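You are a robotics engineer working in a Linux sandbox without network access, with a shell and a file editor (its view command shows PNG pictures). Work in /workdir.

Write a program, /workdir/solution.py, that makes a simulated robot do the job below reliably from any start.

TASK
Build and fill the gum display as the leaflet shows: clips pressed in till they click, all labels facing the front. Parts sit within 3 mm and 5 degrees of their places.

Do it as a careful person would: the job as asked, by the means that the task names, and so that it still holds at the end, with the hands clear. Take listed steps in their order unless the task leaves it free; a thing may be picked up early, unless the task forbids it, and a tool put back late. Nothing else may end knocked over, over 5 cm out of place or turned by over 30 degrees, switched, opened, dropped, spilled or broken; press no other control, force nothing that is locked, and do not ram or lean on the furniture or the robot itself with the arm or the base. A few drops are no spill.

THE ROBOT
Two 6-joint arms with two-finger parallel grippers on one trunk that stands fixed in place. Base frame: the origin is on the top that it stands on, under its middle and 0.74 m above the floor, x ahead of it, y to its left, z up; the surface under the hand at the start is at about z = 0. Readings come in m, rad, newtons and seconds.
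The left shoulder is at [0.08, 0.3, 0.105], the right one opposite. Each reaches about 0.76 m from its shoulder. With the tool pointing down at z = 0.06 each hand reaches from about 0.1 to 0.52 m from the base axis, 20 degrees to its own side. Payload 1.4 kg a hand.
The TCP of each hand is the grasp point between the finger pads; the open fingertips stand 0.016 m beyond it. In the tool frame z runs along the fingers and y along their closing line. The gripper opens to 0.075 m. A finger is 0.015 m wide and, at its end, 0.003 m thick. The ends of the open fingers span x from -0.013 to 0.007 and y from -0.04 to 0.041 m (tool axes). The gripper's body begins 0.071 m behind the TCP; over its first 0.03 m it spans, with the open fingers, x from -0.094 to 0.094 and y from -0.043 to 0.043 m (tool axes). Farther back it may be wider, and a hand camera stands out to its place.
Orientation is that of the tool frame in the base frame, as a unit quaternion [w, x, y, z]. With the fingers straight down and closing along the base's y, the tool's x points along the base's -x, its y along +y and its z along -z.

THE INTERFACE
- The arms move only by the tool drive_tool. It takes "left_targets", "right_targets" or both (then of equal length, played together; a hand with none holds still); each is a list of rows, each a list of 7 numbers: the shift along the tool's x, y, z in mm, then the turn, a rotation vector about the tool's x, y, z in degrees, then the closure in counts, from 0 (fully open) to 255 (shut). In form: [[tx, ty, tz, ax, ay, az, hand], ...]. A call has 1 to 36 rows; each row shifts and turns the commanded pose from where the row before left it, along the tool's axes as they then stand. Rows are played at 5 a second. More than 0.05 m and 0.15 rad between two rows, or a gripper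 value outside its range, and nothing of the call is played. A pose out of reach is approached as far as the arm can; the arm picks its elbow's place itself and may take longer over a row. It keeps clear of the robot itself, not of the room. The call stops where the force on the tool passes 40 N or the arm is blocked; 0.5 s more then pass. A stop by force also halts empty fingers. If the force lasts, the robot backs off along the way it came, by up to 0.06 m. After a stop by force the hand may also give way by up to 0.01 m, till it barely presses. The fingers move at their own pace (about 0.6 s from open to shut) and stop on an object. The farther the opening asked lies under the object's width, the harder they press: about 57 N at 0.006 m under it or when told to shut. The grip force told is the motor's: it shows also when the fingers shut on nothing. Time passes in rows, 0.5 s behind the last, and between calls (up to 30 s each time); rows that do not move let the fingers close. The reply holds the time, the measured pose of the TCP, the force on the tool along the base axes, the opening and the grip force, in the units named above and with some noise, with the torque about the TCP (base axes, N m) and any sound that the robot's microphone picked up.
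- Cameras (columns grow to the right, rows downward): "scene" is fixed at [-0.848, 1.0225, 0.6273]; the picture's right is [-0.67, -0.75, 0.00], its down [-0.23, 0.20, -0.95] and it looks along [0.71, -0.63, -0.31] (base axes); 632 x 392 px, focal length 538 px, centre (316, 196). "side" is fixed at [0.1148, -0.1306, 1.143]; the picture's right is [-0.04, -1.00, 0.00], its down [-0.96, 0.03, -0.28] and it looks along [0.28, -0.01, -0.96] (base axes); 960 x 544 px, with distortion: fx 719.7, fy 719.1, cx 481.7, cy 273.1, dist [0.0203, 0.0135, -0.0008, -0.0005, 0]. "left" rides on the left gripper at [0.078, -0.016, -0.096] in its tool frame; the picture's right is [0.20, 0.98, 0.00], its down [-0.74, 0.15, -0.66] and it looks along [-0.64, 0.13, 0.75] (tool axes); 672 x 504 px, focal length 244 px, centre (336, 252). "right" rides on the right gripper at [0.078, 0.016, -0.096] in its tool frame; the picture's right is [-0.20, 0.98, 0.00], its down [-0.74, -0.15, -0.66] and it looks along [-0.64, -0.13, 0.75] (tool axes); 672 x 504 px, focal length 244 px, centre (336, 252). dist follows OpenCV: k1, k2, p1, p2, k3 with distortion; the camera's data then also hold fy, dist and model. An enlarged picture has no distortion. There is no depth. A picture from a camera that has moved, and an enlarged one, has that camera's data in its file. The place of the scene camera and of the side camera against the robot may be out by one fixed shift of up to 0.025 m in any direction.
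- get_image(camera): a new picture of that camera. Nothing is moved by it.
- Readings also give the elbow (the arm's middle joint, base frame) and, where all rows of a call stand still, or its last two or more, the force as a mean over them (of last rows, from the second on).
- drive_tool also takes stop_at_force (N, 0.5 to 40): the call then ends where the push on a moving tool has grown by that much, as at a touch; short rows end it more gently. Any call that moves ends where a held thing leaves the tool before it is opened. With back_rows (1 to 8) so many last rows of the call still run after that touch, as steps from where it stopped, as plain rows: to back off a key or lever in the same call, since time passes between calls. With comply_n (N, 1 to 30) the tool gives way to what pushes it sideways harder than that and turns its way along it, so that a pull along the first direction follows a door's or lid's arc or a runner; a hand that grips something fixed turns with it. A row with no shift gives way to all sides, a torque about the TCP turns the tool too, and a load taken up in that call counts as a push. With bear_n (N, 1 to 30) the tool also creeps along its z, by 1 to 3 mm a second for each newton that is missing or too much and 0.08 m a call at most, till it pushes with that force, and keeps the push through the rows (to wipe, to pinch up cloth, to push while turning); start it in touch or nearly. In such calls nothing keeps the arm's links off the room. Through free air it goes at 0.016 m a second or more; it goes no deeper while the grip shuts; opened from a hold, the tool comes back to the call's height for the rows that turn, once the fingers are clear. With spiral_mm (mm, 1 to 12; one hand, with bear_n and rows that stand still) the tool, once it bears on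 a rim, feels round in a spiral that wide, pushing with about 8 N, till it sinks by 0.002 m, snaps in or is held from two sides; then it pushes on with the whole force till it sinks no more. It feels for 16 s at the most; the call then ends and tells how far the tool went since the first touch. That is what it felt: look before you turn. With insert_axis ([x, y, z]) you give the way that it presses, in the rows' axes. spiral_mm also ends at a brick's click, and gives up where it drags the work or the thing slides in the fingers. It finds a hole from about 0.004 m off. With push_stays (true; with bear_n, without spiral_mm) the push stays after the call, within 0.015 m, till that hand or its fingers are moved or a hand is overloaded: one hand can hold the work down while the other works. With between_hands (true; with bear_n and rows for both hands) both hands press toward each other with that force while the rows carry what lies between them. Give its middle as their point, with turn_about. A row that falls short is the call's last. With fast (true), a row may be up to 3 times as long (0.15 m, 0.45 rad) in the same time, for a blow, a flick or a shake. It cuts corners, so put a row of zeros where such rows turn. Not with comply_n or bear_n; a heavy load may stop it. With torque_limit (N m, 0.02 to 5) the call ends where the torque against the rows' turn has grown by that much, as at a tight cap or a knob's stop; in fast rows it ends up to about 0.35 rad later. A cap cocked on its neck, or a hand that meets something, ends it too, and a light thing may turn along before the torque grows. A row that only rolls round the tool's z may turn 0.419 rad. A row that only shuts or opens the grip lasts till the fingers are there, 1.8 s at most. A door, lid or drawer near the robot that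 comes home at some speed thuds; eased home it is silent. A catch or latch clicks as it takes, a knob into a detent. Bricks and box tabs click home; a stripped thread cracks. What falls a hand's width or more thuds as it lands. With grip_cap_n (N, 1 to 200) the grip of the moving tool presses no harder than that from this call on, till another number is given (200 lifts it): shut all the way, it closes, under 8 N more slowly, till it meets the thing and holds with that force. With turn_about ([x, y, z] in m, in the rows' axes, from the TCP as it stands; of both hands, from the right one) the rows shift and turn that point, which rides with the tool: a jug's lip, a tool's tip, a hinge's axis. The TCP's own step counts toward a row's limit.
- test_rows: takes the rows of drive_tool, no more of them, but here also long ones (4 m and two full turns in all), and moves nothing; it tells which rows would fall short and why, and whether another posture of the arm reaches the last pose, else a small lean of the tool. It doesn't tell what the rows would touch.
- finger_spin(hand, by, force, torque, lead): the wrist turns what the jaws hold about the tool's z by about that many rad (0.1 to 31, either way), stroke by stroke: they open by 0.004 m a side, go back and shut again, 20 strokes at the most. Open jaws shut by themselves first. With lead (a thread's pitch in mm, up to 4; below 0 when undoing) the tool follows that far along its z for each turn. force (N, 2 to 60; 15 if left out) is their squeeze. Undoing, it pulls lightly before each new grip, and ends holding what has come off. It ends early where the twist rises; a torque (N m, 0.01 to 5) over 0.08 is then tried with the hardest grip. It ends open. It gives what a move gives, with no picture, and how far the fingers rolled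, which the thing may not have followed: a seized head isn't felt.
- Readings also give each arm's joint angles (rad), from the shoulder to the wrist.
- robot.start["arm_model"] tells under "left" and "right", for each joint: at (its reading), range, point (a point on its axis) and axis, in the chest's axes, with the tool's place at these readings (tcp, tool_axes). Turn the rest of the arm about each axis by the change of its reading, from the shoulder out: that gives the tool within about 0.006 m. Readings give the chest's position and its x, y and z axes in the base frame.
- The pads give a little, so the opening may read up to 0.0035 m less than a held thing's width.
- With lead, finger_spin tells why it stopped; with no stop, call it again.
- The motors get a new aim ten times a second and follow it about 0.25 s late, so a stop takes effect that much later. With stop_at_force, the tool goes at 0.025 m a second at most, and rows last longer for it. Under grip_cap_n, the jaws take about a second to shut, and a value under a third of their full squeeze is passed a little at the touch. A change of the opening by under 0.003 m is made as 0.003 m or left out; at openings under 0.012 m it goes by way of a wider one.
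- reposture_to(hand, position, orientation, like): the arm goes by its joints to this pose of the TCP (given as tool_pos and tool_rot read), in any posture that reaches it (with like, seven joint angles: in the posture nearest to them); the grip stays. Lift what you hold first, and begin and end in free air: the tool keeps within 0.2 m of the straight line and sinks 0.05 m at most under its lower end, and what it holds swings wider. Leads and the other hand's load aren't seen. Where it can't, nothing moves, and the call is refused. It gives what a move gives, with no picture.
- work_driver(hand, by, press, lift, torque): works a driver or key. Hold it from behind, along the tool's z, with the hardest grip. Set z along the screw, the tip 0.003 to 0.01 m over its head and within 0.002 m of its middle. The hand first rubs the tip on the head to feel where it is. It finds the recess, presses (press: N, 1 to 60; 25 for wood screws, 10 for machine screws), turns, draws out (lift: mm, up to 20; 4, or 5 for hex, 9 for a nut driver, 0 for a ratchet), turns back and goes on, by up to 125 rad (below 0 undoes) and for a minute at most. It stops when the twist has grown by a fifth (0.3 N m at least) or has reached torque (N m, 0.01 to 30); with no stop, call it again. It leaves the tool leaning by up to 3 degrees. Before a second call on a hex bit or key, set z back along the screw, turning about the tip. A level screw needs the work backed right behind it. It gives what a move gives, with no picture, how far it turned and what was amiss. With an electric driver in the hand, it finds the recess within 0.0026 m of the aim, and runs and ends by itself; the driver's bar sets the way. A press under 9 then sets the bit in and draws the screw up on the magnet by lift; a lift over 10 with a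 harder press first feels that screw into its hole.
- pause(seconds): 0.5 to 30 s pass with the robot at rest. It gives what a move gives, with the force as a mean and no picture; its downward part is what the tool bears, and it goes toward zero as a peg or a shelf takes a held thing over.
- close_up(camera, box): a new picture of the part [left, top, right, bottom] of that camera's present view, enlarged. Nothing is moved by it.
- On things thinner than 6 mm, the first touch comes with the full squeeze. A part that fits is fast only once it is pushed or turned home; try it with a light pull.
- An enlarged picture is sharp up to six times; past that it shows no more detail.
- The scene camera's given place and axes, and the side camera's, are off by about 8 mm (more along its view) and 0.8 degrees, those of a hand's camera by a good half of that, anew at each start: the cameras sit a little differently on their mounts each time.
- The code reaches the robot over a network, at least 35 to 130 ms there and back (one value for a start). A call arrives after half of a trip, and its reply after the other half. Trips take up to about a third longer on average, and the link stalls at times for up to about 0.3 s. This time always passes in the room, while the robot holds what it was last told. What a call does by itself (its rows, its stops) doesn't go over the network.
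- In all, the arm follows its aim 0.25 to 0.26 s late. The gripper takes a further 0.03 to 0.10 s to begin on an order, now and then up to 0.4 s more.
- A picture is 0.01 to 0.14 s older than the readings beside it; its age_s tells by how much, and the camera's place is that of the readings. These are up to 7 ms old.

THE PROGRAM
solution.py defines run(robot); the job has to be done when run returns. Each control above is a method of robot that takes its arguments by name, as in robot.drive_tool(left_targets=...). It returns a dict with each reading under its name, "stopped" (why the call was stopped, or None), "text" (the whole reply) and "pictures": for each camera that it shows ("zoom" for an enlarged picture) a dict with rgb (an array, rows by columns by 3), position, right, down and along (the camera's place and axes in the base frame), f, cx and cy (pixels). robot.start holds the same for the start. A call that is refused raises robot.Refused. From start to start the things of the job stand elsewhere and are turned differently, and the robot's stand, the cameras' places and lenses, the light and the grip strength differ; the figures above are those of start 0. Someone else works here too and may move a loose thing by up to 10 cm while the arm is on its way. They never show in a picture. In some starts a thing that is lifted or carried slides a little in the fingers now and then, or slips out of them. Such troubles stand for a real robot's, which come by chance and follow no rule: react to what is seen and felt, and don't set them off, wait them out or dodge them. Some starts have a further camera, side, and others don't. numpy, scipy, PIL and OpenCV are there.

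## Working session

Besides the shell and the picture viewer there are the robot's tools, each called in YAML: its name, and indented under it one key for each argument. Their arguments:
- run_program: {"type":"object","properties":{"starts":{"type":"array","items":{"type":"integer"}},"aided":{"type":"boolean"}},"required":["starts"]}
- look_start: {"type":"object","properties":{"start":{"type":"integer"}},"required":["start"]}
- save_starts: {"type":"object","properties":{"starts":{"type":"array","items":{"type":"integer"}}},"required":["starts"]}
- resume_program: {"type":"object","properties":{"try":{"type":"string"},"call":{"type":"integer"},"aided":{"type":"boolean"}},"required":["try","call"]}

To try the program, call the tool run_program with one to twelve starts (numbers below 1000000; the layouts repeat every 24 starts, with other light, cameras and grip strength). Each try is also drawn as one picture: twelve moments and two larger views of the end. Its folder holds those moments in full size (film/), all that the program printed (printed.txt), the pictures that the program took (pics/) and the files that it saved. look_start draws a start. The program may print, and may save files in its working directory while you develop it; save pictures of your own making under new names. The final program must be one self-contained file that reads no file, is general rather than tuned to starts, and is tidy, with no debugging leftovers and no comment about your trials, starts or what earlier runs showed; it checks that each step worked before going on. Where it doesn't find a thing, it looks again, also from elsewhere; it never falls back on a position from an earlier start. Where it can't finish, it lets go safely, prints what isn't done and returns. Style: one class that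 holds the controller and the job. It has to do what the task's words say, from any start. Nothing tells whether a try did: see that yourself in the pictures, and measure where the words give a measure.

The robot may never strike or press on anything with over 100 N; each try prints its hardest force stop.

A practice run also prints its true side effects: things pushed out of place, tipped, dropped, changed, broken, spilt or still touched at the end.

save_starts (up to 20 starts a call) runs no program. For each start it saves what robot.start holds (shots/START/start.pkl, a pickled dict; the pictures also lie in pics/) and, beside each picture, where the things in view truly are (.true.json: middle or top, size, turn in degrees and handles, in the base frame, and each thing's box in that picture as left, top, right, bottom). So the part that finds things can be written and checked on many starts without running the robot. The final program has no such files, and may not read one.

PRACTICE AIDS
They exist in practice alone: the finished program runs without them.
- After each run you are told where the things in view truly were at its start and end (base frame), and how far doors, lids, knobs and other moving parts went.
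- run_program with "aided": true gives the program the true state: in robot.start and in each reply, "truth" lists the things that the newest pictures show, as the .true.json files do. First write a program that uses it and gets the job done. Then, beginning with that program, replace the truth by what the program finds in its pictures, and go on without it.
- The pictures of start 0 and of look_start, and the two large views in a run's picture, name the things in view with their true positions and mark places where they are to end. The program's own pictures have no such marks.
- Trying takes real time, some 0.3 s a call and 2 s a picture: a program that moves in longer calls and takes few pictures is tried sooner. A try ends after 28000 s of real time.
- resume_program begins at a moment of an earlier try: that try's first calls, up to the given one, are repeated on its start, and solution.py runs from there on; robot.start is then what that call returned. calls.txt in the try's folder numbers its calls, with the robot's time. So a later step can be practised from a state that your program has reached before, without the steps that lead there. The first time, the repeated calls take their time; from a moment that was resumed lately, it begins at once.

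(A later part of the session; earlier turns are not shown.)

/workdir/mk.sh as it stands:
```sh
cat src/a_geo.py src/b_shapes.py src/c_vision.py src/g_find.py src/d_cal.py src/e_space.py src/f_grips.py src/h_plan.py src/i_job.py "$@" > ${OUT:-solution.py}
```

```bash
cd /workdir && sed -n 720,980p src/i_job.py; cat src/z_dev.py src/r_all.py; cat sim.py
```

```text
        if standoff and arm.opening > grip.width + 2.5 * MM:
            self.set_opening(arm, grip.width + GRIP_PLAY)
            self.slide(arm, T @ shift(-0.006 * Z), shake=0.6)
            self.set_opening(arm, 0)
        if not self.holds(arm) or arm.opening > grip.width + (2.5 if grip.pattern is grip else 6) * MM:
            self.let_go(arm)
            raise RuntimeError(f"the fingers did not get the {thing.kind.name}")
        arm.load = thing
        grip.pattern.cost -= FAILURE_COST

    def holds(self, arm):
        return arm.opening > max(arm.grip.width - 5 * MM, EMPTY)

    def holder(self):
        return next((arm for arm in self.arms.values() if arm.load), None)

    def let_go(self, arm, pushing=True, rocks=False):
        """Takes the push off the held part, opens, steadies a part that rocks, and backs away from it."""
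        arm.load, width = None, max(arm.opening, arm.grip.width)
        if pushing:
            self.drive(arm, paced([arm.aim, arm.q], 0.02))
        for play in (RELEASE_PLAY, 3 * MM, 3 * MM, GRIP_PLAY) if rocks else (RELEASE_PLAY,):
            self.set_opening(arm, width + play)
        arm.trim = np.zeros(6)
        self.slide(arm, self.tool(arm) @ arm.grip.back)

    def lift(self, arm):
        q = raised(self.present_space(arm), true_joints(arm.errors, arm.q), arm.load.kind.lift[2])
        self.settle(arm, forward(arm.root, q), np.zeros((1, 3)), 7 * MM, (0, 1, 1))
        self.measure_load(arm)

    def hand_over(self, giver, T, taker, grip):
        thing = giver.load
        self.travel(giver, self.posture(giver, T @ giver.grip.pose))
        self.measure_load(giver)
        found = self.attempt(self.go_and_see, taker, thing, []) and self.measure(taker, thing, spread(3, 1.5))
        if found:
            thing.pose, giver.grip.pose = found.pose, inv(found.pose) @ self.tool(giver)
        self.grasp(taker, thing, grip, 0.008)
        self.let_go(giver)
        self.park(giver)
        self.measure_load(taker)

    def set_down(self, arm, T):
        thing, tool = arm.load, T @ arm.grip.pose
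        self.travel(arm, self.posture(arm, shift(thing.kind.lift) @ tool))
        self.slide(arm, shift(0.008 * Z) @ tool)
        self.slide(arm, shift(-0.001 * Z) @ tool, 1.0)
        self.let_go(arm)
        thing.pose = T

    def gauge(self, arm, helper, goal):
        """How the held part stands to its goal on the base, by its own hand's camera and by the helper's.

        It tells the tool's pose with the part home, how far the corners of the part's sole are off, and how surely.
        """
        thing, sole, centre = arm.load, arm.load.kind.sole, arm.load.kind.shape.centre
        found = self.against_base(arm, thing, self.measure_load(arm))
        second = helper and self.measure(helper, thing, spread(3, 1.5))
        if second:
            found = blend(found, self.against_base(helper, thing, second), centre)
        doubts = [carried(found.covariance, goal[:3, :3] @ (corner - centre))[:2, :2].trace() for corner in sole]
        in_hand = inv(self.tool(arm)) @ self.base.pose @ found.pose
        return Record(home=self.base.pose @ goal @ inv(in_hand), sole=apply(in_hand, sole),
                      off=apply(found.pose, sole) - apply(goal, sole), doubt=max(doubts) ** 0.5)

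    def lower(self, arm, place, state):
        """Brings the held part just over its place, and then down till it has entered or touches."""
        tolerance = np.array([0.7, 0.7, 2]) * MM
        self.settle(arm, shift((place.depth + 0.003) * Z) @ state.home, state.sole, tolerance, [0.6] * 5, 0.8)
        entered = shift(max(place.depth - 0.006, 0 if place.depth else -0.002) * Z) @ state.home
        self.slide(arm, entered, step=0.004)
        if place.depth:
            self.press(arm, entered, 3)

    def press_home(self, arm, place, state):
        """Brings a part that has entered to the bottom, and a clip on till it clicks."""
        self.slide(arm, state.home, step=0.005)
        for force in PRESS_FORCES if place.clips else (4,):
            off = (apply(self.tool(arm), state.sole) - apply(state.home, state.sole)).mean(0)
            if self.clicked or norm(off[:2]) > 0.008:
                break
            self.press(arm, shift(min(off[2], 0) * Z) @ state.home, force)

    def insert(self, arm, place, goal):
        """Brings the held part into its place; the other hand's camera helps where its own sees too little."""
        thing, other, helper, before = arm.load, self.arms[OTHER[arm.hand]], None, []
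        if self.misfit(thing, place) > NEARLY:
            self.travel(arm, self.posture(arm, self.base.pose @ shift(ENTRY) @ goal @ arm.grip.pose))
        state = self.gauge(arm, helper, goal)
        for count in range(9):
            if count % 3 == 2 or state.doubt > BLIND or not before and (count or state.doubt > DOUBT):
                mouth = apply(self.base.pose @ goal, thing.kind.sole) + place.depth * Z
                helper = other if self.attempt(self.go_and_see, other, thing, before, mouth) else None
            if state.doubt < BLIND:
                self.slide(arm, shift((place.depth + 0.009) * Z) @ state.home, shake=0.8)
            blind, state = state.doubt > BLIND, self.gauge(arm, helper, goal)
            if blind or state.doubt > BLIND:
                continue
            self.lower(arm, place, state)
            state = self.gauge(arm, helper, goal)
            highest = max(place.depth - 1.5 * MM, 2.2 * MM)
            farthest = 1.1 * MM + (state.doubt if place.depth else 0.1 * MM * count)
            entered = state.off[:, 2].max() < highest and norm(state.off[:, :2]).max() < farthest
            if entered and place.depth:
                self.attempt(self.press_home, arm, place, state)
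            if self.clicked or entered and not place.clips:
                return
        arm.grip.pattern.cost += FAILURE_COST
        arm.grip.faults += 1
        raise RuntimeError(f"the {thing.kind.name} does not go into its place")

    def seat(self, arm, place, goal):
        """Sets the held part into its place and leaves it there, if it has clicked or is seen to be in."""
        thing, self.clicked = arm.load, False
        if not self.attempt(self.insert, arm, place, goal) and not self.clicked:
            raise self.trouble
        place.thing, thing.pose = thing, self.base.pose @ goal
        self.let_go(arm, not thing.kind.is_pot, thing.kind.name == "sign")
        if not place.clips:
            self.check(arm, place, 0, thing.kind.is_pot)

    # ------------------------------------------------------------ the job

    def pick(self, place):
        """Takes up the handiest part for a place or, where that cannot be got at, a neighbour that is in the way."""
        if self.lost or self.missing():
            self.look_round()
        things = [thing for thing in self.loose() if thing.kind is place.kind]
        if not things:
            raise RuntimeError(f"no {place.kind.name} is in sight")
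        plans = [(self.plan(thing, place), thing) for thing in list(filter(self.over_base, things)) or things]
        step, thing = min(plans, key=lambda item: item[0].cost if item[0] else np.inf)
        self.inspect(step.arm if step else self.nearer_arm(thing), thing)
        step = self.plan(thing, place)
        choice = (step.arm, step.grip) if step else self.improvise(thing)
        if not choice:
            thing = self.hindrance(thing)
            choice = thing and self.improvise(thing)
        if not choice:
            raise RuntimeError(f"the {place.kind.name} cannot be got at")
        arm, grip = choice
        self.make_way(arm)
        self.grasp(arm, thing, grip)
        if not step or step.action != "seat" or self.misfit(thing, place) > NEARLY:
            self.lift(arm)

    def advance(self, place):
        """Takes up a part for a place, and seats it or leaves it where it can be taken better."""
        if not self.holder():
            self.pick(place)
        for _ in range(5):
            arm = self.holder()
            if not arm:
                break
            step = self.plan(arm.load, place) if arm.load.kind is place.kind else None
            if not step:
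                self.put_away(arm)
            elif step.action == "pass":
                self.hand_over(arm, step.pose, *step.taker)
            elif step.action == "rest":
                self.set_down(arm, step.pose)
            else:
                self.seat(arm, place, step.pose)

    def recover(self):
        """Gets the hands clear after a step has gone wrong; a part stays in hand unless its grip keeps failing."""
        for arm in sorted(self.arms.values(), key=lambda arm: bool(arm.load)):
            if arm.load:
                self.set_opening(arm, 0)
                if not self.holds(arm):
                    self.things, self.last_seen, arm.load = self.other_things(arm.load), centre_of(arm.load), None
            elif not arm.asked_opening:
                self.attempt(self.let_go, arm)
            if not arm.load:
                arm.asked_opening = max(arm.asked_opening, RELEASE_PLAY)
                self.park(arm)
        arm = self.holder()
        if arm:
            arm.grip.faults += 1
            self.attempt(self.lift, arm)
            if arm.grip.faults >= (9 if arm.load.kind.name == "sign" else 3):
                self.attempt(self.put_away, arm)
        self.check_base()

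    def put_away(self, arm):
        """Sets the held part down on a free spot of the table, as level as its grip allows."""
        thing, kind, count = arm.load, arm.load.kind, 8000
        where = self.rng.uniform([0.1, -0.7, 0], [0.55, 0.7, 0], (count, 3))
        lying = turn(2, self.rng.uniform(0, 2 * np.pi, count), where) @ self.rng.choice(kind.stances, count)
        tilts = self.rng.normal(0, [0.3, 0.3, 0], (count, 3)) * self.rng.integers(2, size=(count, 1))
        poses = pose(rot(tilts), where) @ shift(-where) @ lying
        poses[:, 2, 3] -= apply(poses, kind.points)[..., 2].min(1)
        hand, tools = tool_balls(arm.grip.width + GRIP_PLAY), poses @ arm.grip.pose
        costs = reach_costs(arm, tools, shift(kind.lift) @ tools, tools @ arm.grip.back) + 12 * norm(tilts)
        costs += 8 * crowding(self.room_for(thing, lying)) + 5 * abs(norm(where - centre_of(thing)) - 0.2)
        costs += 10 * (norm(where - arm.root[:3, 3]) - 0.42).clip(0) + 8 * kind.is_pot * (lying[:, 2, 2] < 0.5)
        costs[(apply(tools, hand[:, :3])[..., 2] - hand[:, 3]).min(1) < 1.2 * MM] = np.inf
        for k in np.argsort(costs)[:150]:
            if np.isfinite(costs[k]) and self.grip_costs(arm, [arm.grip], thing, poses[k]) < 3:
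                self.set_down(arm, poses[k])
                thing.pose = lying[k]
                return
        raise RuntimeError(f"there is no room to set the {kind.name} down")

    def prepare(self):
        for arm in self.arms.values():
            path = [arm.q, raised(self.space(arm, 0), arm.q, 0.07), np.r_[arm.q[0], -0.1, 1.5, 1.4, 0, arm.q[5]]]
            self.drive(arm, paced(path))
        for arm in self.arms.values():
            self.park(arm)
        views = self.survey(0.3 * bool(self.trouble))
        self.learn_cameras(views)
        self.find_base(views)
        self.find_fixtures(views)
        self.take_stock(views)
        for place in self.places:
            alike = [kind.stations for kind in self.kinds.values() if kind.stations and kind.shape is place.kind.shape]
            place.kind.stations = alike[0] if alike else make_stations(place.kind, self.arms.values(), self.rng)

    def attempt(self, step, *arguments):
        """Takes a step and tells whether it worked."""
        try:
            step(*arguments)
        except (RuntimeError, ValueError, cv2.error, self.robot.Refused) as trouble:
            self.trouble = trouble
            return False
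        return True

    def fill(self, places, lenience):
        """Fills these places row by row and looks them over; tells whether all parts then sit right."""
        while not all(place.thing for place in places):
            unfilled, holder = [place for place in places if not place.thing], self.holder()
            place = min((place for place in unfilled if place.row == unfilled[0].row),
                        key=lambda place: (bool(holder) and holder.load.kind is not place.kind, place.tries // 3))
            if place.tries == TRIES:
                return False
            place.tries += 1
            if not self.attempt(self.advance, place):
                any(self.attempt(self.recover) for _ in range(3))
            if all(place.thing for place in places):
                for place in places:
                    if not place.clips:
                        self.attempt(self.check, self.nearer_arm(self.base), place, lenience)
        return True

    def build(self):
        if any(self.attempt(self.prepare) for _ in range(3)) and self.fill(self.places[:-1], 0.15):
            self.fill(self.places, 0.4)
        for _ in range(3):
            if self.holder():
                self.attempt(self.put_away, self.holder())
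            for arm in self.arms.values():
                self.attempt(self.make_way, arm)
        undone = [place.kind.name for place in self.places if not place.thing]
        print(f"Not done: {', '.join(undone)} ({self.trouble})." if undone else "The display is built and filled.")


def run(robot):
    DisplayBuilder(robot).build()


# ======================= development hooks
import pickle,time,traceback,functools
np.set_printoptions(precision=2,suppress=True,linewidth=200)
SALT=0
U=np.r_[[1e3]*3,[180/np.pi]*3]
class Taped:
    def __init__(s,robot):
        s.known=[];s.fresh=[];s.robot=robot;s.start=robot.start;s.Refused=robot.Refused;s.n=0;s.t=0;s.wait=0;s.last=robot.start
        s.f=open('tape.pkl','wb') if getattr(robot,'offline',None) is not True else None;s.put('start',{},robot.start)
    def put(s,name,k,r):
        if s.f: pickle.dump((name,k,{**r,'pictures':{c:{a:b for a,b in p.items() if a!='rgb'} for c,p in (r.get('pictures') or {}).items()}}),s.f);s.f.flush()
    def __getattr__(s,name):
        def call(**k):
            t=time.time();s.n+=1
            try: r=getattr(s.robot,name)(**k)
            except s.Refused as e: s.put(name,k,{'refused':str(e)});raise
            s.wait+=time.time()-t;s.put(name,k,r);s.t=r.get('time_s',s.t)
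            if 'left_opening' in r: s.last=r
            T=r.get('truth') or []
            for t in T.get('things',[]) if isinstance(T,dict) else T:
                if 'centre' not in t: continue
                same=[k for k in s.known if k['name']==t['name'] and norm(np.subtract(k['centre'],t['centre']))<.012]
                if not any(norm(np.subtract(k['centre'],t['centre']))<.0012 and abs(k['yaw']-t['yaw'])<1.5 for k in same): s.fresh.append(t)
                s.known=[k for k in s.known if not any(k is x for x in same)]+[t]
            return r
        return call
def xyz(T): return '(%d,%d,%d y%d t%d)'%(*(T[:3,3]*1e3),np.arctan2(T[1,0],T[0,0])/DEG,np.arccos(np.clip(T[2,2],-1,1))/DEG)
def gname(g): T=g.pose;return 'tip(%d,%d,%d) dir%s w%d'%(*(apply(T,FINGER_TIP*Z)*1e3),T[:3,2].round(1),g.width*1e3)
def F(v): return '['+' '.join('%.1f'%x for x in np.ravel(v))+']'
class Dev(DisplayBuilder):
    def __init__(s,robot):
        s.log=open('log.txt','w');s.fits=open('fits.pkl','wb');s.t0=time.time();super().__init__(Taped(robot))
    def p(s,*a): print('%d %.0fs'%(s.robot.n,s.robot.t),*a,file=s.log,flush=True)
    DROPS={};drng=None
    def drive(s,arm,Q):
        if s.drng is None: s.drng=np.random.default_rng(int(s.robot.start['pictures']['left']['rgb'].sum())+SALT);s.left=dict(s.DROPS)
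        w=arm.load and arm.load.kind.name.split()[-1]
        if w and s.travelling and len(Q)>3 and s.left.get(w,(0,0))[1] and s.drng.random()<s.left[w][0] and not s.over_base(arm.load):
            s.left[w]=s.left[w][0],s.left[w][1]-1;k=s.drng.integers(0,min(len(Q)-1,6))
            if k: super().drive(arm,Q[:k])
            arm.asked_opening=arm.opening+.012;super().drive(arm,Q[k:k+1]);s.p('FORCED DROP',arm.load.kind.name,k,xyz(arm.load.pose));raise RuntimeError('forced drop')
        return super().drive(arm,Q)
    travelling=False
    def search_near(s,kind,point):
        n=len(s.things);super().search_near(kind,point);s.p('SEARCH',kind.name,F(point*1e3),[xyz(t.pose) for t in s.things[n:]])
    def fit_tumbled(s,views,thing):
        f=super().fit_tumbled(views,thing);s.p('   tumbled %.2f'%f.quality,F(apply(f.pose,thing.kind.shape.centre)*1e3));return f
    def read(s,r):
        super().read(r)
        if 1:
            if r.get('stopped') or r.get('heard'): s.p('  !!',r.get('stopped'),r.get('heard'))
            extra=[l for l in r['text'].split('\n') if l and not l.startswith(('left_','right_','chest','time_s','heard','left joints allow','right joints allow'))]
            if extra!=getattr(s,'extra',None) and len(' '.join(extra))>30: s.p('  text',' '.join(extra)[:300])
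            s.extra=extra
    def travel(s,arm,q):
        s.travelling=True
        try: super().travel(arm,q)
        finally: s.travelling=False
        e=abs(arm.q-arm.aim).max()/DEG
        if e>2.5: s.p('  LAG',arm.hand,(arm.q-arm.aim)/DEG)
    def fit(s,view,thing,prior,guesses=None):
        f=super().fit(view,thing,prior,guesses)
        if s.quiet is None: s.show(view,thing,f)
        else: s.quiet.append((view,thing,f))
        return f
    quiet=None
    def show(s,view,thing,f):
        sh=thing.kind.shape
        s.p('   fit',view.hand[0],thing.kind.name,'q%.2f'%f.quality,F(gap(f.pose,thing.pose,sh.centre)*U),'sd',F(np.sqrt(np.diag(f.covariance))*U))
        pickle.dump((s.robot.n,thing.kind.name,thing.pose,f.pose,f.quality,[(t.kind.name,t.pose) for t in s.things if t is not thing]),s.fits);s.fits.flush()
        im=view.rgb.astype(np.uint8)[...,::-1].copy()
        for u in outline(sh,f.pose,view,s.blockers(view,thing)).pixels: cv2.circle(im,tuple((u*8).round().astype(int)),7,(0,0,255),-1,cv2.LINE_AA,3)
        cv2.imwrite('fit_%04d_%s.jpg'%(s.robot.n,thing.kind.name.split()[-1]),im)
        return f
    def take_stock(s,views):
        super().take_stock(views);s.p('stock',len(s.things),*['%s%s'%(t.kind.name,xyz(t.pose)) for t in s.things]);s.p('errors',*[a.errors[:6]*ERROR_SPREAD[:6]/DEG for a in s.arms.values()])
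        pickle.dump([(t.kind.name,t.pose) for t in s.things],open('stock%d.pkl'%sum(bool(p.thing) for p in s.places),'wb'))
    def plan(s,thing,place):
        t=time.time();r=super().plan(thing,place)
        s.p(' plan',thing.kind.name,xyz(thing.pose),r and '%s %s %s %s cost %.1f'%(r.arm.hand,gname(r.grip),r.action,xyz(r.pose),r.cost),'%.1fs'%(time.time()-t));return r
    def settle(s,arm,T,points,*a):
        n=s.robot.n;super().settle(arm,T,points,*a);s.p('  settle',s.robot.n-n,F(gap(s.tool(arm),T,points.mean(0))*U))
    def press(s,arm,T,force):
        r=super().press(arm,T,force);s.p('  press',force,s.clicked,F(gap(arm.grip.pose@inv(T)@s.tool(arm)@inv(arm.grip.pose),np.eye(4))*U),s.robot.last[arm.hand+'_contact_force']);return r
    def set_opening(s,arm,w):
        super().set_opening(arm,w)
        if not w: s.p('  shut',arm.hand,'%.1f'%(arm.opening*1e3),s.robot.last[arm.hand+'_grip_force'])
    def grasp(s,arm,thing,grip,*a): s.p(' grasp',arm.hand,gname(grip));super().grasp(arm,thing,grip,*a)
    def advance(s,place):
        s.p('PLACE',place.kind.name,xyz(place.pose),'cpu %.0f'%(time.time()-s.t0-s.robot.wait))
        super().advance(place)
        s.p('DONE' if place.thing else 'RESTED',place.kind.name)
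    def find_base(s,views):
        global calibrate
        c0=calibrate
        def calibrate(arms,sightings,base):
            B=c0(arms,sightings,base);pickle.dump(({h:Record(hand=h,errors=a.errors,root=a.root,fingers=a.fingers,mount=a.mount,table=a.table) for h,a in arms.items()},sightings,B),open('sight.pkl','wb'));return B
        try: super().find_base(views)
        finally: calibrate=c0
    def attempt(s,*a):
        r=super().attempt(*a)
        if not r: e=s.trouble;s.p('TROUBLE',e,*dict.fromkeys(f.name for f in traceback.extract_tb(e.__traceback__)[1:]))
        return r
    def gauge(s,arm,helper,goal):
        r=super().gauge(arm,helper,goal);s.p('  GAUGE','H' if helper else '-',F(r.off.mean(0)*1e3),'maxxy %.1f maxz %.1f doubt %.1f'%(norm(r.off[:,:2]).max()*1e3,r.off[:,2].max()*1e3,r.doubt*1e3));return r
    def against_base(s,arm,thing,found):
        r=super().against_base(arm,thing,found);s.p('   rel',arm.hand[0],F(np.r_[r.pose[:3,3],Rotation.from_matrix(r.pose[:3,:3]).as_euler('zyx')[::-1]]*U),'sd',F(np.sqrt(np.diag(r.covariance))*U),'MOVED' if found.moved else '');return r
    def check(s,arm,place,*a):
        t=place.thing;super().check(arm,place,*a);s.p('  CHECK',t.kind.name,s.true_off(place),'%.2f'%s.misfit(t,place),bool(place.thing))
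    def true_off(s,place):
        K=s.robot.known;B=[t for t in K if 'base' in t['name']];w=place.kind.name.split()
        C=[t for t in K if all(x in t['name'] for x in w) and 'holder' not in t['name']]
        if not B or not C: return '-'
        G=turn(2,B[-1]['yaw']*DEG,np.array(B[-1]['centre'])*[1,1,0])@place.pose
        t=min(C[::-1],key=lambda t:norm(apply(inv(G),t['centre'])-place.kind.shape.centre)>.02)
        return 'true'+F(np.r_[(apply(inv(G),t['centre'])-place.kind.shape.centre)*1e3,(t['yaw']-np.arctan2(G[1,0],G[0,0])/DEG+90)%(180 if len(place.kind.twins)>1 else 360)-90,t['tilt']])
    def look(s,arm,around=None):
        v=super().look(arm,around)
        for t in s.robot.fresh:
            if s.base and not any(norm(s.tool(a)[:3,3]-t['centre'])<.11 and a.load and a.load.kind.name.split()[-1] in t['name'] for a in s.arms.values()):
                d=min([norm(centre_of(x)-t['centre']) for x in s.things if all(w in t['name'] for w in x.kind.name.split())],default=1)
                if d>.006 and len(s.things)>15 or 'base' in t['name']: s.p('  TRUTH',t['name'],t['centre'],t['yaw'],t['tilt'],'off %.0f'%(d*1e3))
        s.robot.fresh=[];return v
    def improvise(s,thing):
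        r=super().improvise(thing);s.p('FETCH',thing.kind.name,r and F(gap(r[1].pose,r[1].pattern.pose,FINGER_TIP*Z)*U));return r
    def put_away(s,arm): s.p('PUTAWAY');super().put_away(arm)
    def look_round(s): s.p('LOOKROUND',s.missing(),len(s.lost));super().look_round()
    def measure(s,arm,thing,*a):
        s.quiet=[];r=super().measure(arm,thing,*a);Q,s.quiet=s.quiet,None
        s.show(*Q[0])
        if len(Q)>1: s.show(*max(Q[1:],key=lambda q:q[2].quality));s.p('   wide',len(Q)-1,r and F(gap(r.pose,thing.pose,thing.kind.shape.centre)*U))
        return r
    def build(s):
        super().build();s.p('FINAL',*['%s %s'%(p.kind.name.split()[-1][:2],s.true_off(p)[4:]) for p in s.places if s.true_off(p)!='-'])
def run(robot):
    s=Dev(robot);s.build();s.p('END')
# whole job with perfect perception, on saved worlds
exec(open('/workdir/rp.py').read())
class Sim(Dev):
    def look(s,arm,around=None): return None
    def measure(s,arm,thing,*a): return Record(pose=thing.pose,covariance=spread(.1,.02) if thing.kind.name not in('rail','sign') else spread(1,.2),moved=False)
    def inspect(s,arm,thing): s.make_way(arm);s.go_and_see(arm,thing,[])
    def check_base(s): pass
    def read(s,r):
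        super().read(r)
        for a in s.arms.values():
            if not a.asked_opening: a.opening=a.w
    def grasp(s,arm,thing,grip,*a): arm.w=grip.width;s.acts+=arm.hand[0].upper();super().grasp(arm,thing,grip,*a)
    def set_down(s,*a): s.acts+='_';super().set_down(*a)
    def press(s,arm,T,force): s.slide(arm,T);s.clicked=force>10
    def attempt(s,f,*a):
        r=super().attempt(f,*a)
        if not r: s.acts+='?'+f.__name__[:4]
        return r
def world(st):
    w='/workdir/worlds/%d'%st;os.makedirs(w+'/sim',exist_ok=True);os.chdir(w+'/sim')
    D=Sim(Mock(None,st%24));arms,G,B=pickle.load(open(w+'/sight.pkl','rb'));D.acts=''
    for h,a in arms.items(): vars(D.arms[h]).update(vars(a),lens=Record(focal=244,centre=np.array([336,252])))
    for n in ('survey','learn_cameras','find_base','find_fixtures','take_stock'): setattr(D,n,lambda *a:None)
    D.prepare();D.things=[Record(kind=D.kinds[n],pose=T) for n,T in pickle.load(open(w+'/stock0.pkl','rb'))];D.base=D.things[0]
    for t in truth(st%24):
        if 'pot' in t['name']: x=min(D.things,key=lambda x:norm(centre_of(x)-t['centre']));x.pose=turn(2,t['yaw']*DEG,x.pose[:3,3])
    return D
for st in map(int,sys.argv[1:] if __name__=='__main__' else []):
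    t0=time.time();D=world(st);D.prepare=lambda:None;print_=print;print=lambda *a,**k:k.get('file') and print_(*a,**k);D.build();print=print_;D.log.close();print(st,'%.0fs cpu %.0f'%(D.robot.t,time.time()-t0),'OK' if all(p.thing for p in D.places) else 'FAIL',end=' ',flush=True);os.system('python /workdir/sm.py .')
```

```bash
cd /workdir && cat rp.py | head -40; sh mk.sh src/z_dev.py src/r_all.py; (python sim.py 0 1 2 3 4 5 6 7 8 9 10 11 > /tmp/s1.txt 2>&1 &) ; python sim.py 12 13 14 15 16 17 18 19 20 21 22 23 > /tmp/s2.txt 2>&1; sleep 20; cat /tmp/s1.txt /tmp/s2.txt | cut -c1-220
```

```text
# offline replay helpers
import os;os.environ["OMP_NUM_THREADS"]=os.environ["OPENBLAS_NUM_THREADS"]="1"
import os,sys,glob,json,pickle,time
os.system('cd /workdir && OUT=/tmp/dev_%d.py sh mk.sh src/z_dev.py'%os.getpid())
exec(compile(open('/tmp/dev_%d.py'%os.getpid()).read(),'/tmp/dev_%d.py'%os.getpid(),'exec'))
from mont import mont
from tr import truth
def pic(f):
    p=json.load(open(f[:-4]+'.json'));p['rgb']=cv2.imread(f)[...,::-1].copy();return p
def tape(d):
    f=open(d+'/tape.pkl','rb');T=[]
    while True:
        try: T.append(pickle.load(f))
        except EOFError: return T
class Mock:
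    """perfect kinematics, pictures in the order of a run"""
    offline=True
    class Refused(Exception): pass
    def __init__(s,d,start):
        s.files=[f for f in sorted(glob.glob(d+'/pics/*.png'),key=lambda f:int(os.path.basename(f).split('_')[0])) if '/000_' not in f] if d else []
        s.start=pickle.load(open(f'/workdir/shots/{start}/start.pkl','rb'));s.r={k:v for k,v in s.start.items() if k!='pictures'};s.r['text']='';s.r['stopped']=None
        s.T={h:pose(Rotation.from_quat(np.roll(s.r[h+'_tool_rot'],-1)).as_matrix(),s.r[h+'_tool_pos']) for h in SIDE}
    def put(s,h):
        q=inverse(arm_root(h),s.T[h]);s.r[h+'_tool_pos']=s.T[h][:3,3].copy()
        s.r[h+'_joint angles']=np.insert(q*np.where([1,0,0,0,1,1],-SIDE[h],1)+[0,0,0,0,np.pi/2,0],2,0).tolist();return dict(s.r)
    def drive_tool(s,**k):
        for h in SIDE:
            for r in k.get(h+'_targets',[]):
                assert norm(np.array(r[:3]))<=50 and norm(np.array(r[3:6]))*DEG<=.15,r
                s.T[h]=s.T[h]@pose(rot(np.array(r[3:6])*DEG),np.array(r[:3])*MM);s.r[h+'_opening']=(1-r[6]/255)*.075;s.r['time_s']+=.2
            s.put(h)
        s.r['time_s']+=.6
        return dict(s.r)
    def reposture_to(s,hand,position,orientation,like): s.T[hand]=pose(Rotation.from_quat(np.roll(orientation,-1)).as_matrix(),position);return s.put(hand)
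    def get_image(s,camera): return {'pictures':{camera:pic(s.files.pop(0))}}
    def close_up(s,camera,box): return {'pictures':{'zoom':pic(s.files.pop(0))}}
def scratch():
    os.makedirs('/tmp/scr%d'%os.getpid(),exist_ok=True);os.chdir('/tmp/scr%d'%os.getpid())
def _hook(t,e,tb): print('EXC',t.__name__,e,*['\n  %s:%d %s'%(f.name,f.lineno,f.line) for f in traceback.extract_tb(tb)[-4:]])
sys.excepthook=_hook
0 690s cpu 28 OK .  di:R di:R di:LR di:LR pu:LR pu:LR pu:LR ra:L_ ra:R.hh ti:RL ti:LR ti:RL_ ti:R po:R po:R po:R po:R po:R po:R si:RL.hh
1 723s cpu 31 OK .  di:LR di:LR di:LR di:LR pu:LR pu:LR pu:LR ra:R.hh ti:RL ti:RL ti:RL po:R po:R po:R po:L po:R po:R si:RL.hh
2 888s cpu 42 OK .  di:LRL di:LR_ di:L di:LRL di:FLRL pu:LR_ pu:L pu:LR_ pu:L pu:FL_ pu:RL ra:LRL.hh ti:RL ti:RL ti:RL po:L po:L po:L po:L po:L po:R_ po:L si:RL.hh
3 709s cpu 34 OK .  di:LR di:LR di:LR di:LR pu:LR pu:LR pu:LR ra:L.hh ti:RL ti:LR ti:LR po:R po:R po:R po:R po:R po:R si:RL.hh
4 914s cpu 44 OK .  di:LR_ di:L di:LR_ di:L di:LR_ di:L di:LRL pu:LR_ pu:L pu:LR_ pu:L pu:LR_ pu:L ra:LRL.hh ti:RL ti:RL ti:RL po:L po:L po:L po:R_ po:L po:L po:L si:RL.hh
5 785s cpu 33 OK .  di:LR di:LR di:LR di:LR pu:LR pu:LR pu:LR ra:L_ ra:R.hh ti:RL_ ti:R ti:RL_ ti:R ti:R_ ti:LR po:R po:R po:R po:R po:R po:R si:RL.hh
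6 820s cpu 38 OK .  di:LR di:LR di:LR di:RL_ di:R pu:LR pu:LR pu:R_ pu:LR ra:R.hh ti:RL_ ti:R ti:R_ ti:LR ti:FR_ ti:LR po:R po:R po:R po:R po:R_ po:R po:FR si:RL.hh
7 816s cpu 38 OK .  di:LR di:LR di:LR di:LR pu:LR pu:LR pu:R_ pu:LR ra:LR.hh ti:R_ ti:LR ti:RL_ ti:R ti:R_ ti:LR po:R po:R po:R po:R po:R_ po:R po:R si:RL.hh
8 777s cpu 36 OK .  di:LR di:LR di:LR di:LR pu:LR pu:LR pu:LR ra:LR.hh ti:RL_ ti:R ti:RL_ ti:R ti:RL_ ti:R po:R po:R po:R po:R po:R po:R si:RL.hh
9 874s cpu 41 OK .  di:LR di:LR di:LR di:LR pu:LR pu:RL_ pu:R pu:R_ pu:LR ra:LR.hh ti:RL_ ti:R ti:R_ ti:LR ti:RL_ ti:R po:R po:R po:R po:R_ po:R po:R po:R_ po:R si:RL.hh
10 781s cpu 40 OK .  di:R di:LR di:LR di:LR pu:LR pu:LR pu:RL ra:L_ ra:R.hh ti:R_ ti:LR ti:RL_ ti:R ti:RL_ ti:R po:R po:R po:R po:R po:R po:R_ po:R si:RL.hh
11 710s cpu 34 OK .  di:RL di:LR di:LR di:LR pu:LR pu:LR pu:LR ra:L.hh ti:RL ti:RL ti:RL_ ti:R po:R po:R po:R po:R po:R po:R si:RL.hh
12 834s cpu 31 OK .  di:LR di:LR di:LR di:LR pu:LR pu:LR pu:RL_ pu:R ra:LR.hh ti:R_ ti:LR ti:RL_ ti:R ti:R_ ti:LR po:R po:R po:R po:R po:R po:R si:RLR.hh
13 729s cpu 35 OK .  di:RL di:LR di:LR di:LR pu:LR pu:LR pu:L_ pu:LR ra:LR.hh ti:RL ti:FRL ti:RL po:R po:R po:R po:R po:R po:R si:RL.hh
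14 767s cpu 35 OK .  di:LR di:LR di:LR di:LR pu:LR pu:LR pu:LR ra:LR.hh ti:RL ti:RL ti:RL_ ti:R po:R po:R po:R po:R po:R po:R si:RL.hh
15 800s cpu 36 OK .  di:LR di:LR di:LR di:LR pu:LR pu:LR pu:LR ra:LR.hh ti:R_ ti:LR ti:RL_ ti:R ti:RL_ ti:R po:R po:R po:R po:R po:R po:R si:RL.hh
16 717s cpu 33 OK .  di:RL di:LR di:LR di:LR pu:LR pu:LR pu:LR ra:LR.hh ti:RL ti:RL ti:RL po:R po:R po:R po:R po:R po:R si:R.hh
17 798s cpu 35 OK .  di:R di:LR di:LR di:LR pu:LR pu:R_ pu:LR pu:FLR ra:LR.hh ti:RL_ ti:R ti:R_ ti:LR ti:R_ ti:LR po:R po:R po:R po:R po:R po:R si:RLR.hh
18 713s cpu 33 OK .  di:LR di:LR di:LR di:LR pu:LR pu:LR pu:LR ra:LR.hh ti:RL ti:LR ti:LR po:R po:R po:R po:R po:R po:R si:RL.hh
19 706s cpu 34 OK .  di:LR di:LR di:LR di:LR pu:LR pu:LR pu:LR ra:LR.hh ti:RL ti:LR ti:LR po:R po:R po:R po:R po:R po:R si:RL.hh
20 780s cpu 38 OK .  di:LR di:LR di:LR di:LR pu:LR pu:LR pu:LR ra:LR.hh ti:RL ti:RL_ ti:R ti:R_ ti:LR po:R po:R po:R po:R po:R po:R_ po:R si:RL.hh
21 764s cpu 41 OK .  di:R di:LR di:LR di:FLR pu:LR pu:LR pu:LR ra:LR.hh ti:R_ ti:LR ti:RL_ ti:R ti:R_ ti:LR po:R po:R po:R po:R po:R po:FR si:RL.hh
22 792s cpu 38 OK .  di:LR di:LR di:LR di:LR pu:LR pu:LR pu:LR ra:LR.hh ti:RL ti:RL_ ti:R ti:R_ ti:LR po:R po:R po:R po:R po:R po:R_ po:R si:RL.hh
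23 828s cpu 42 OK .  di:LR di:LR di:LR di:LR pu:LR pu:RL_ pu:R pu:R_ pu:LR ra:LR.hh ti:RL_ ti:R ti:RL_ ti:R ti:FR_ ti:LR po:R po:R po:R po:R po:FRPUTA_ po:R po:R si:RL.hh
```

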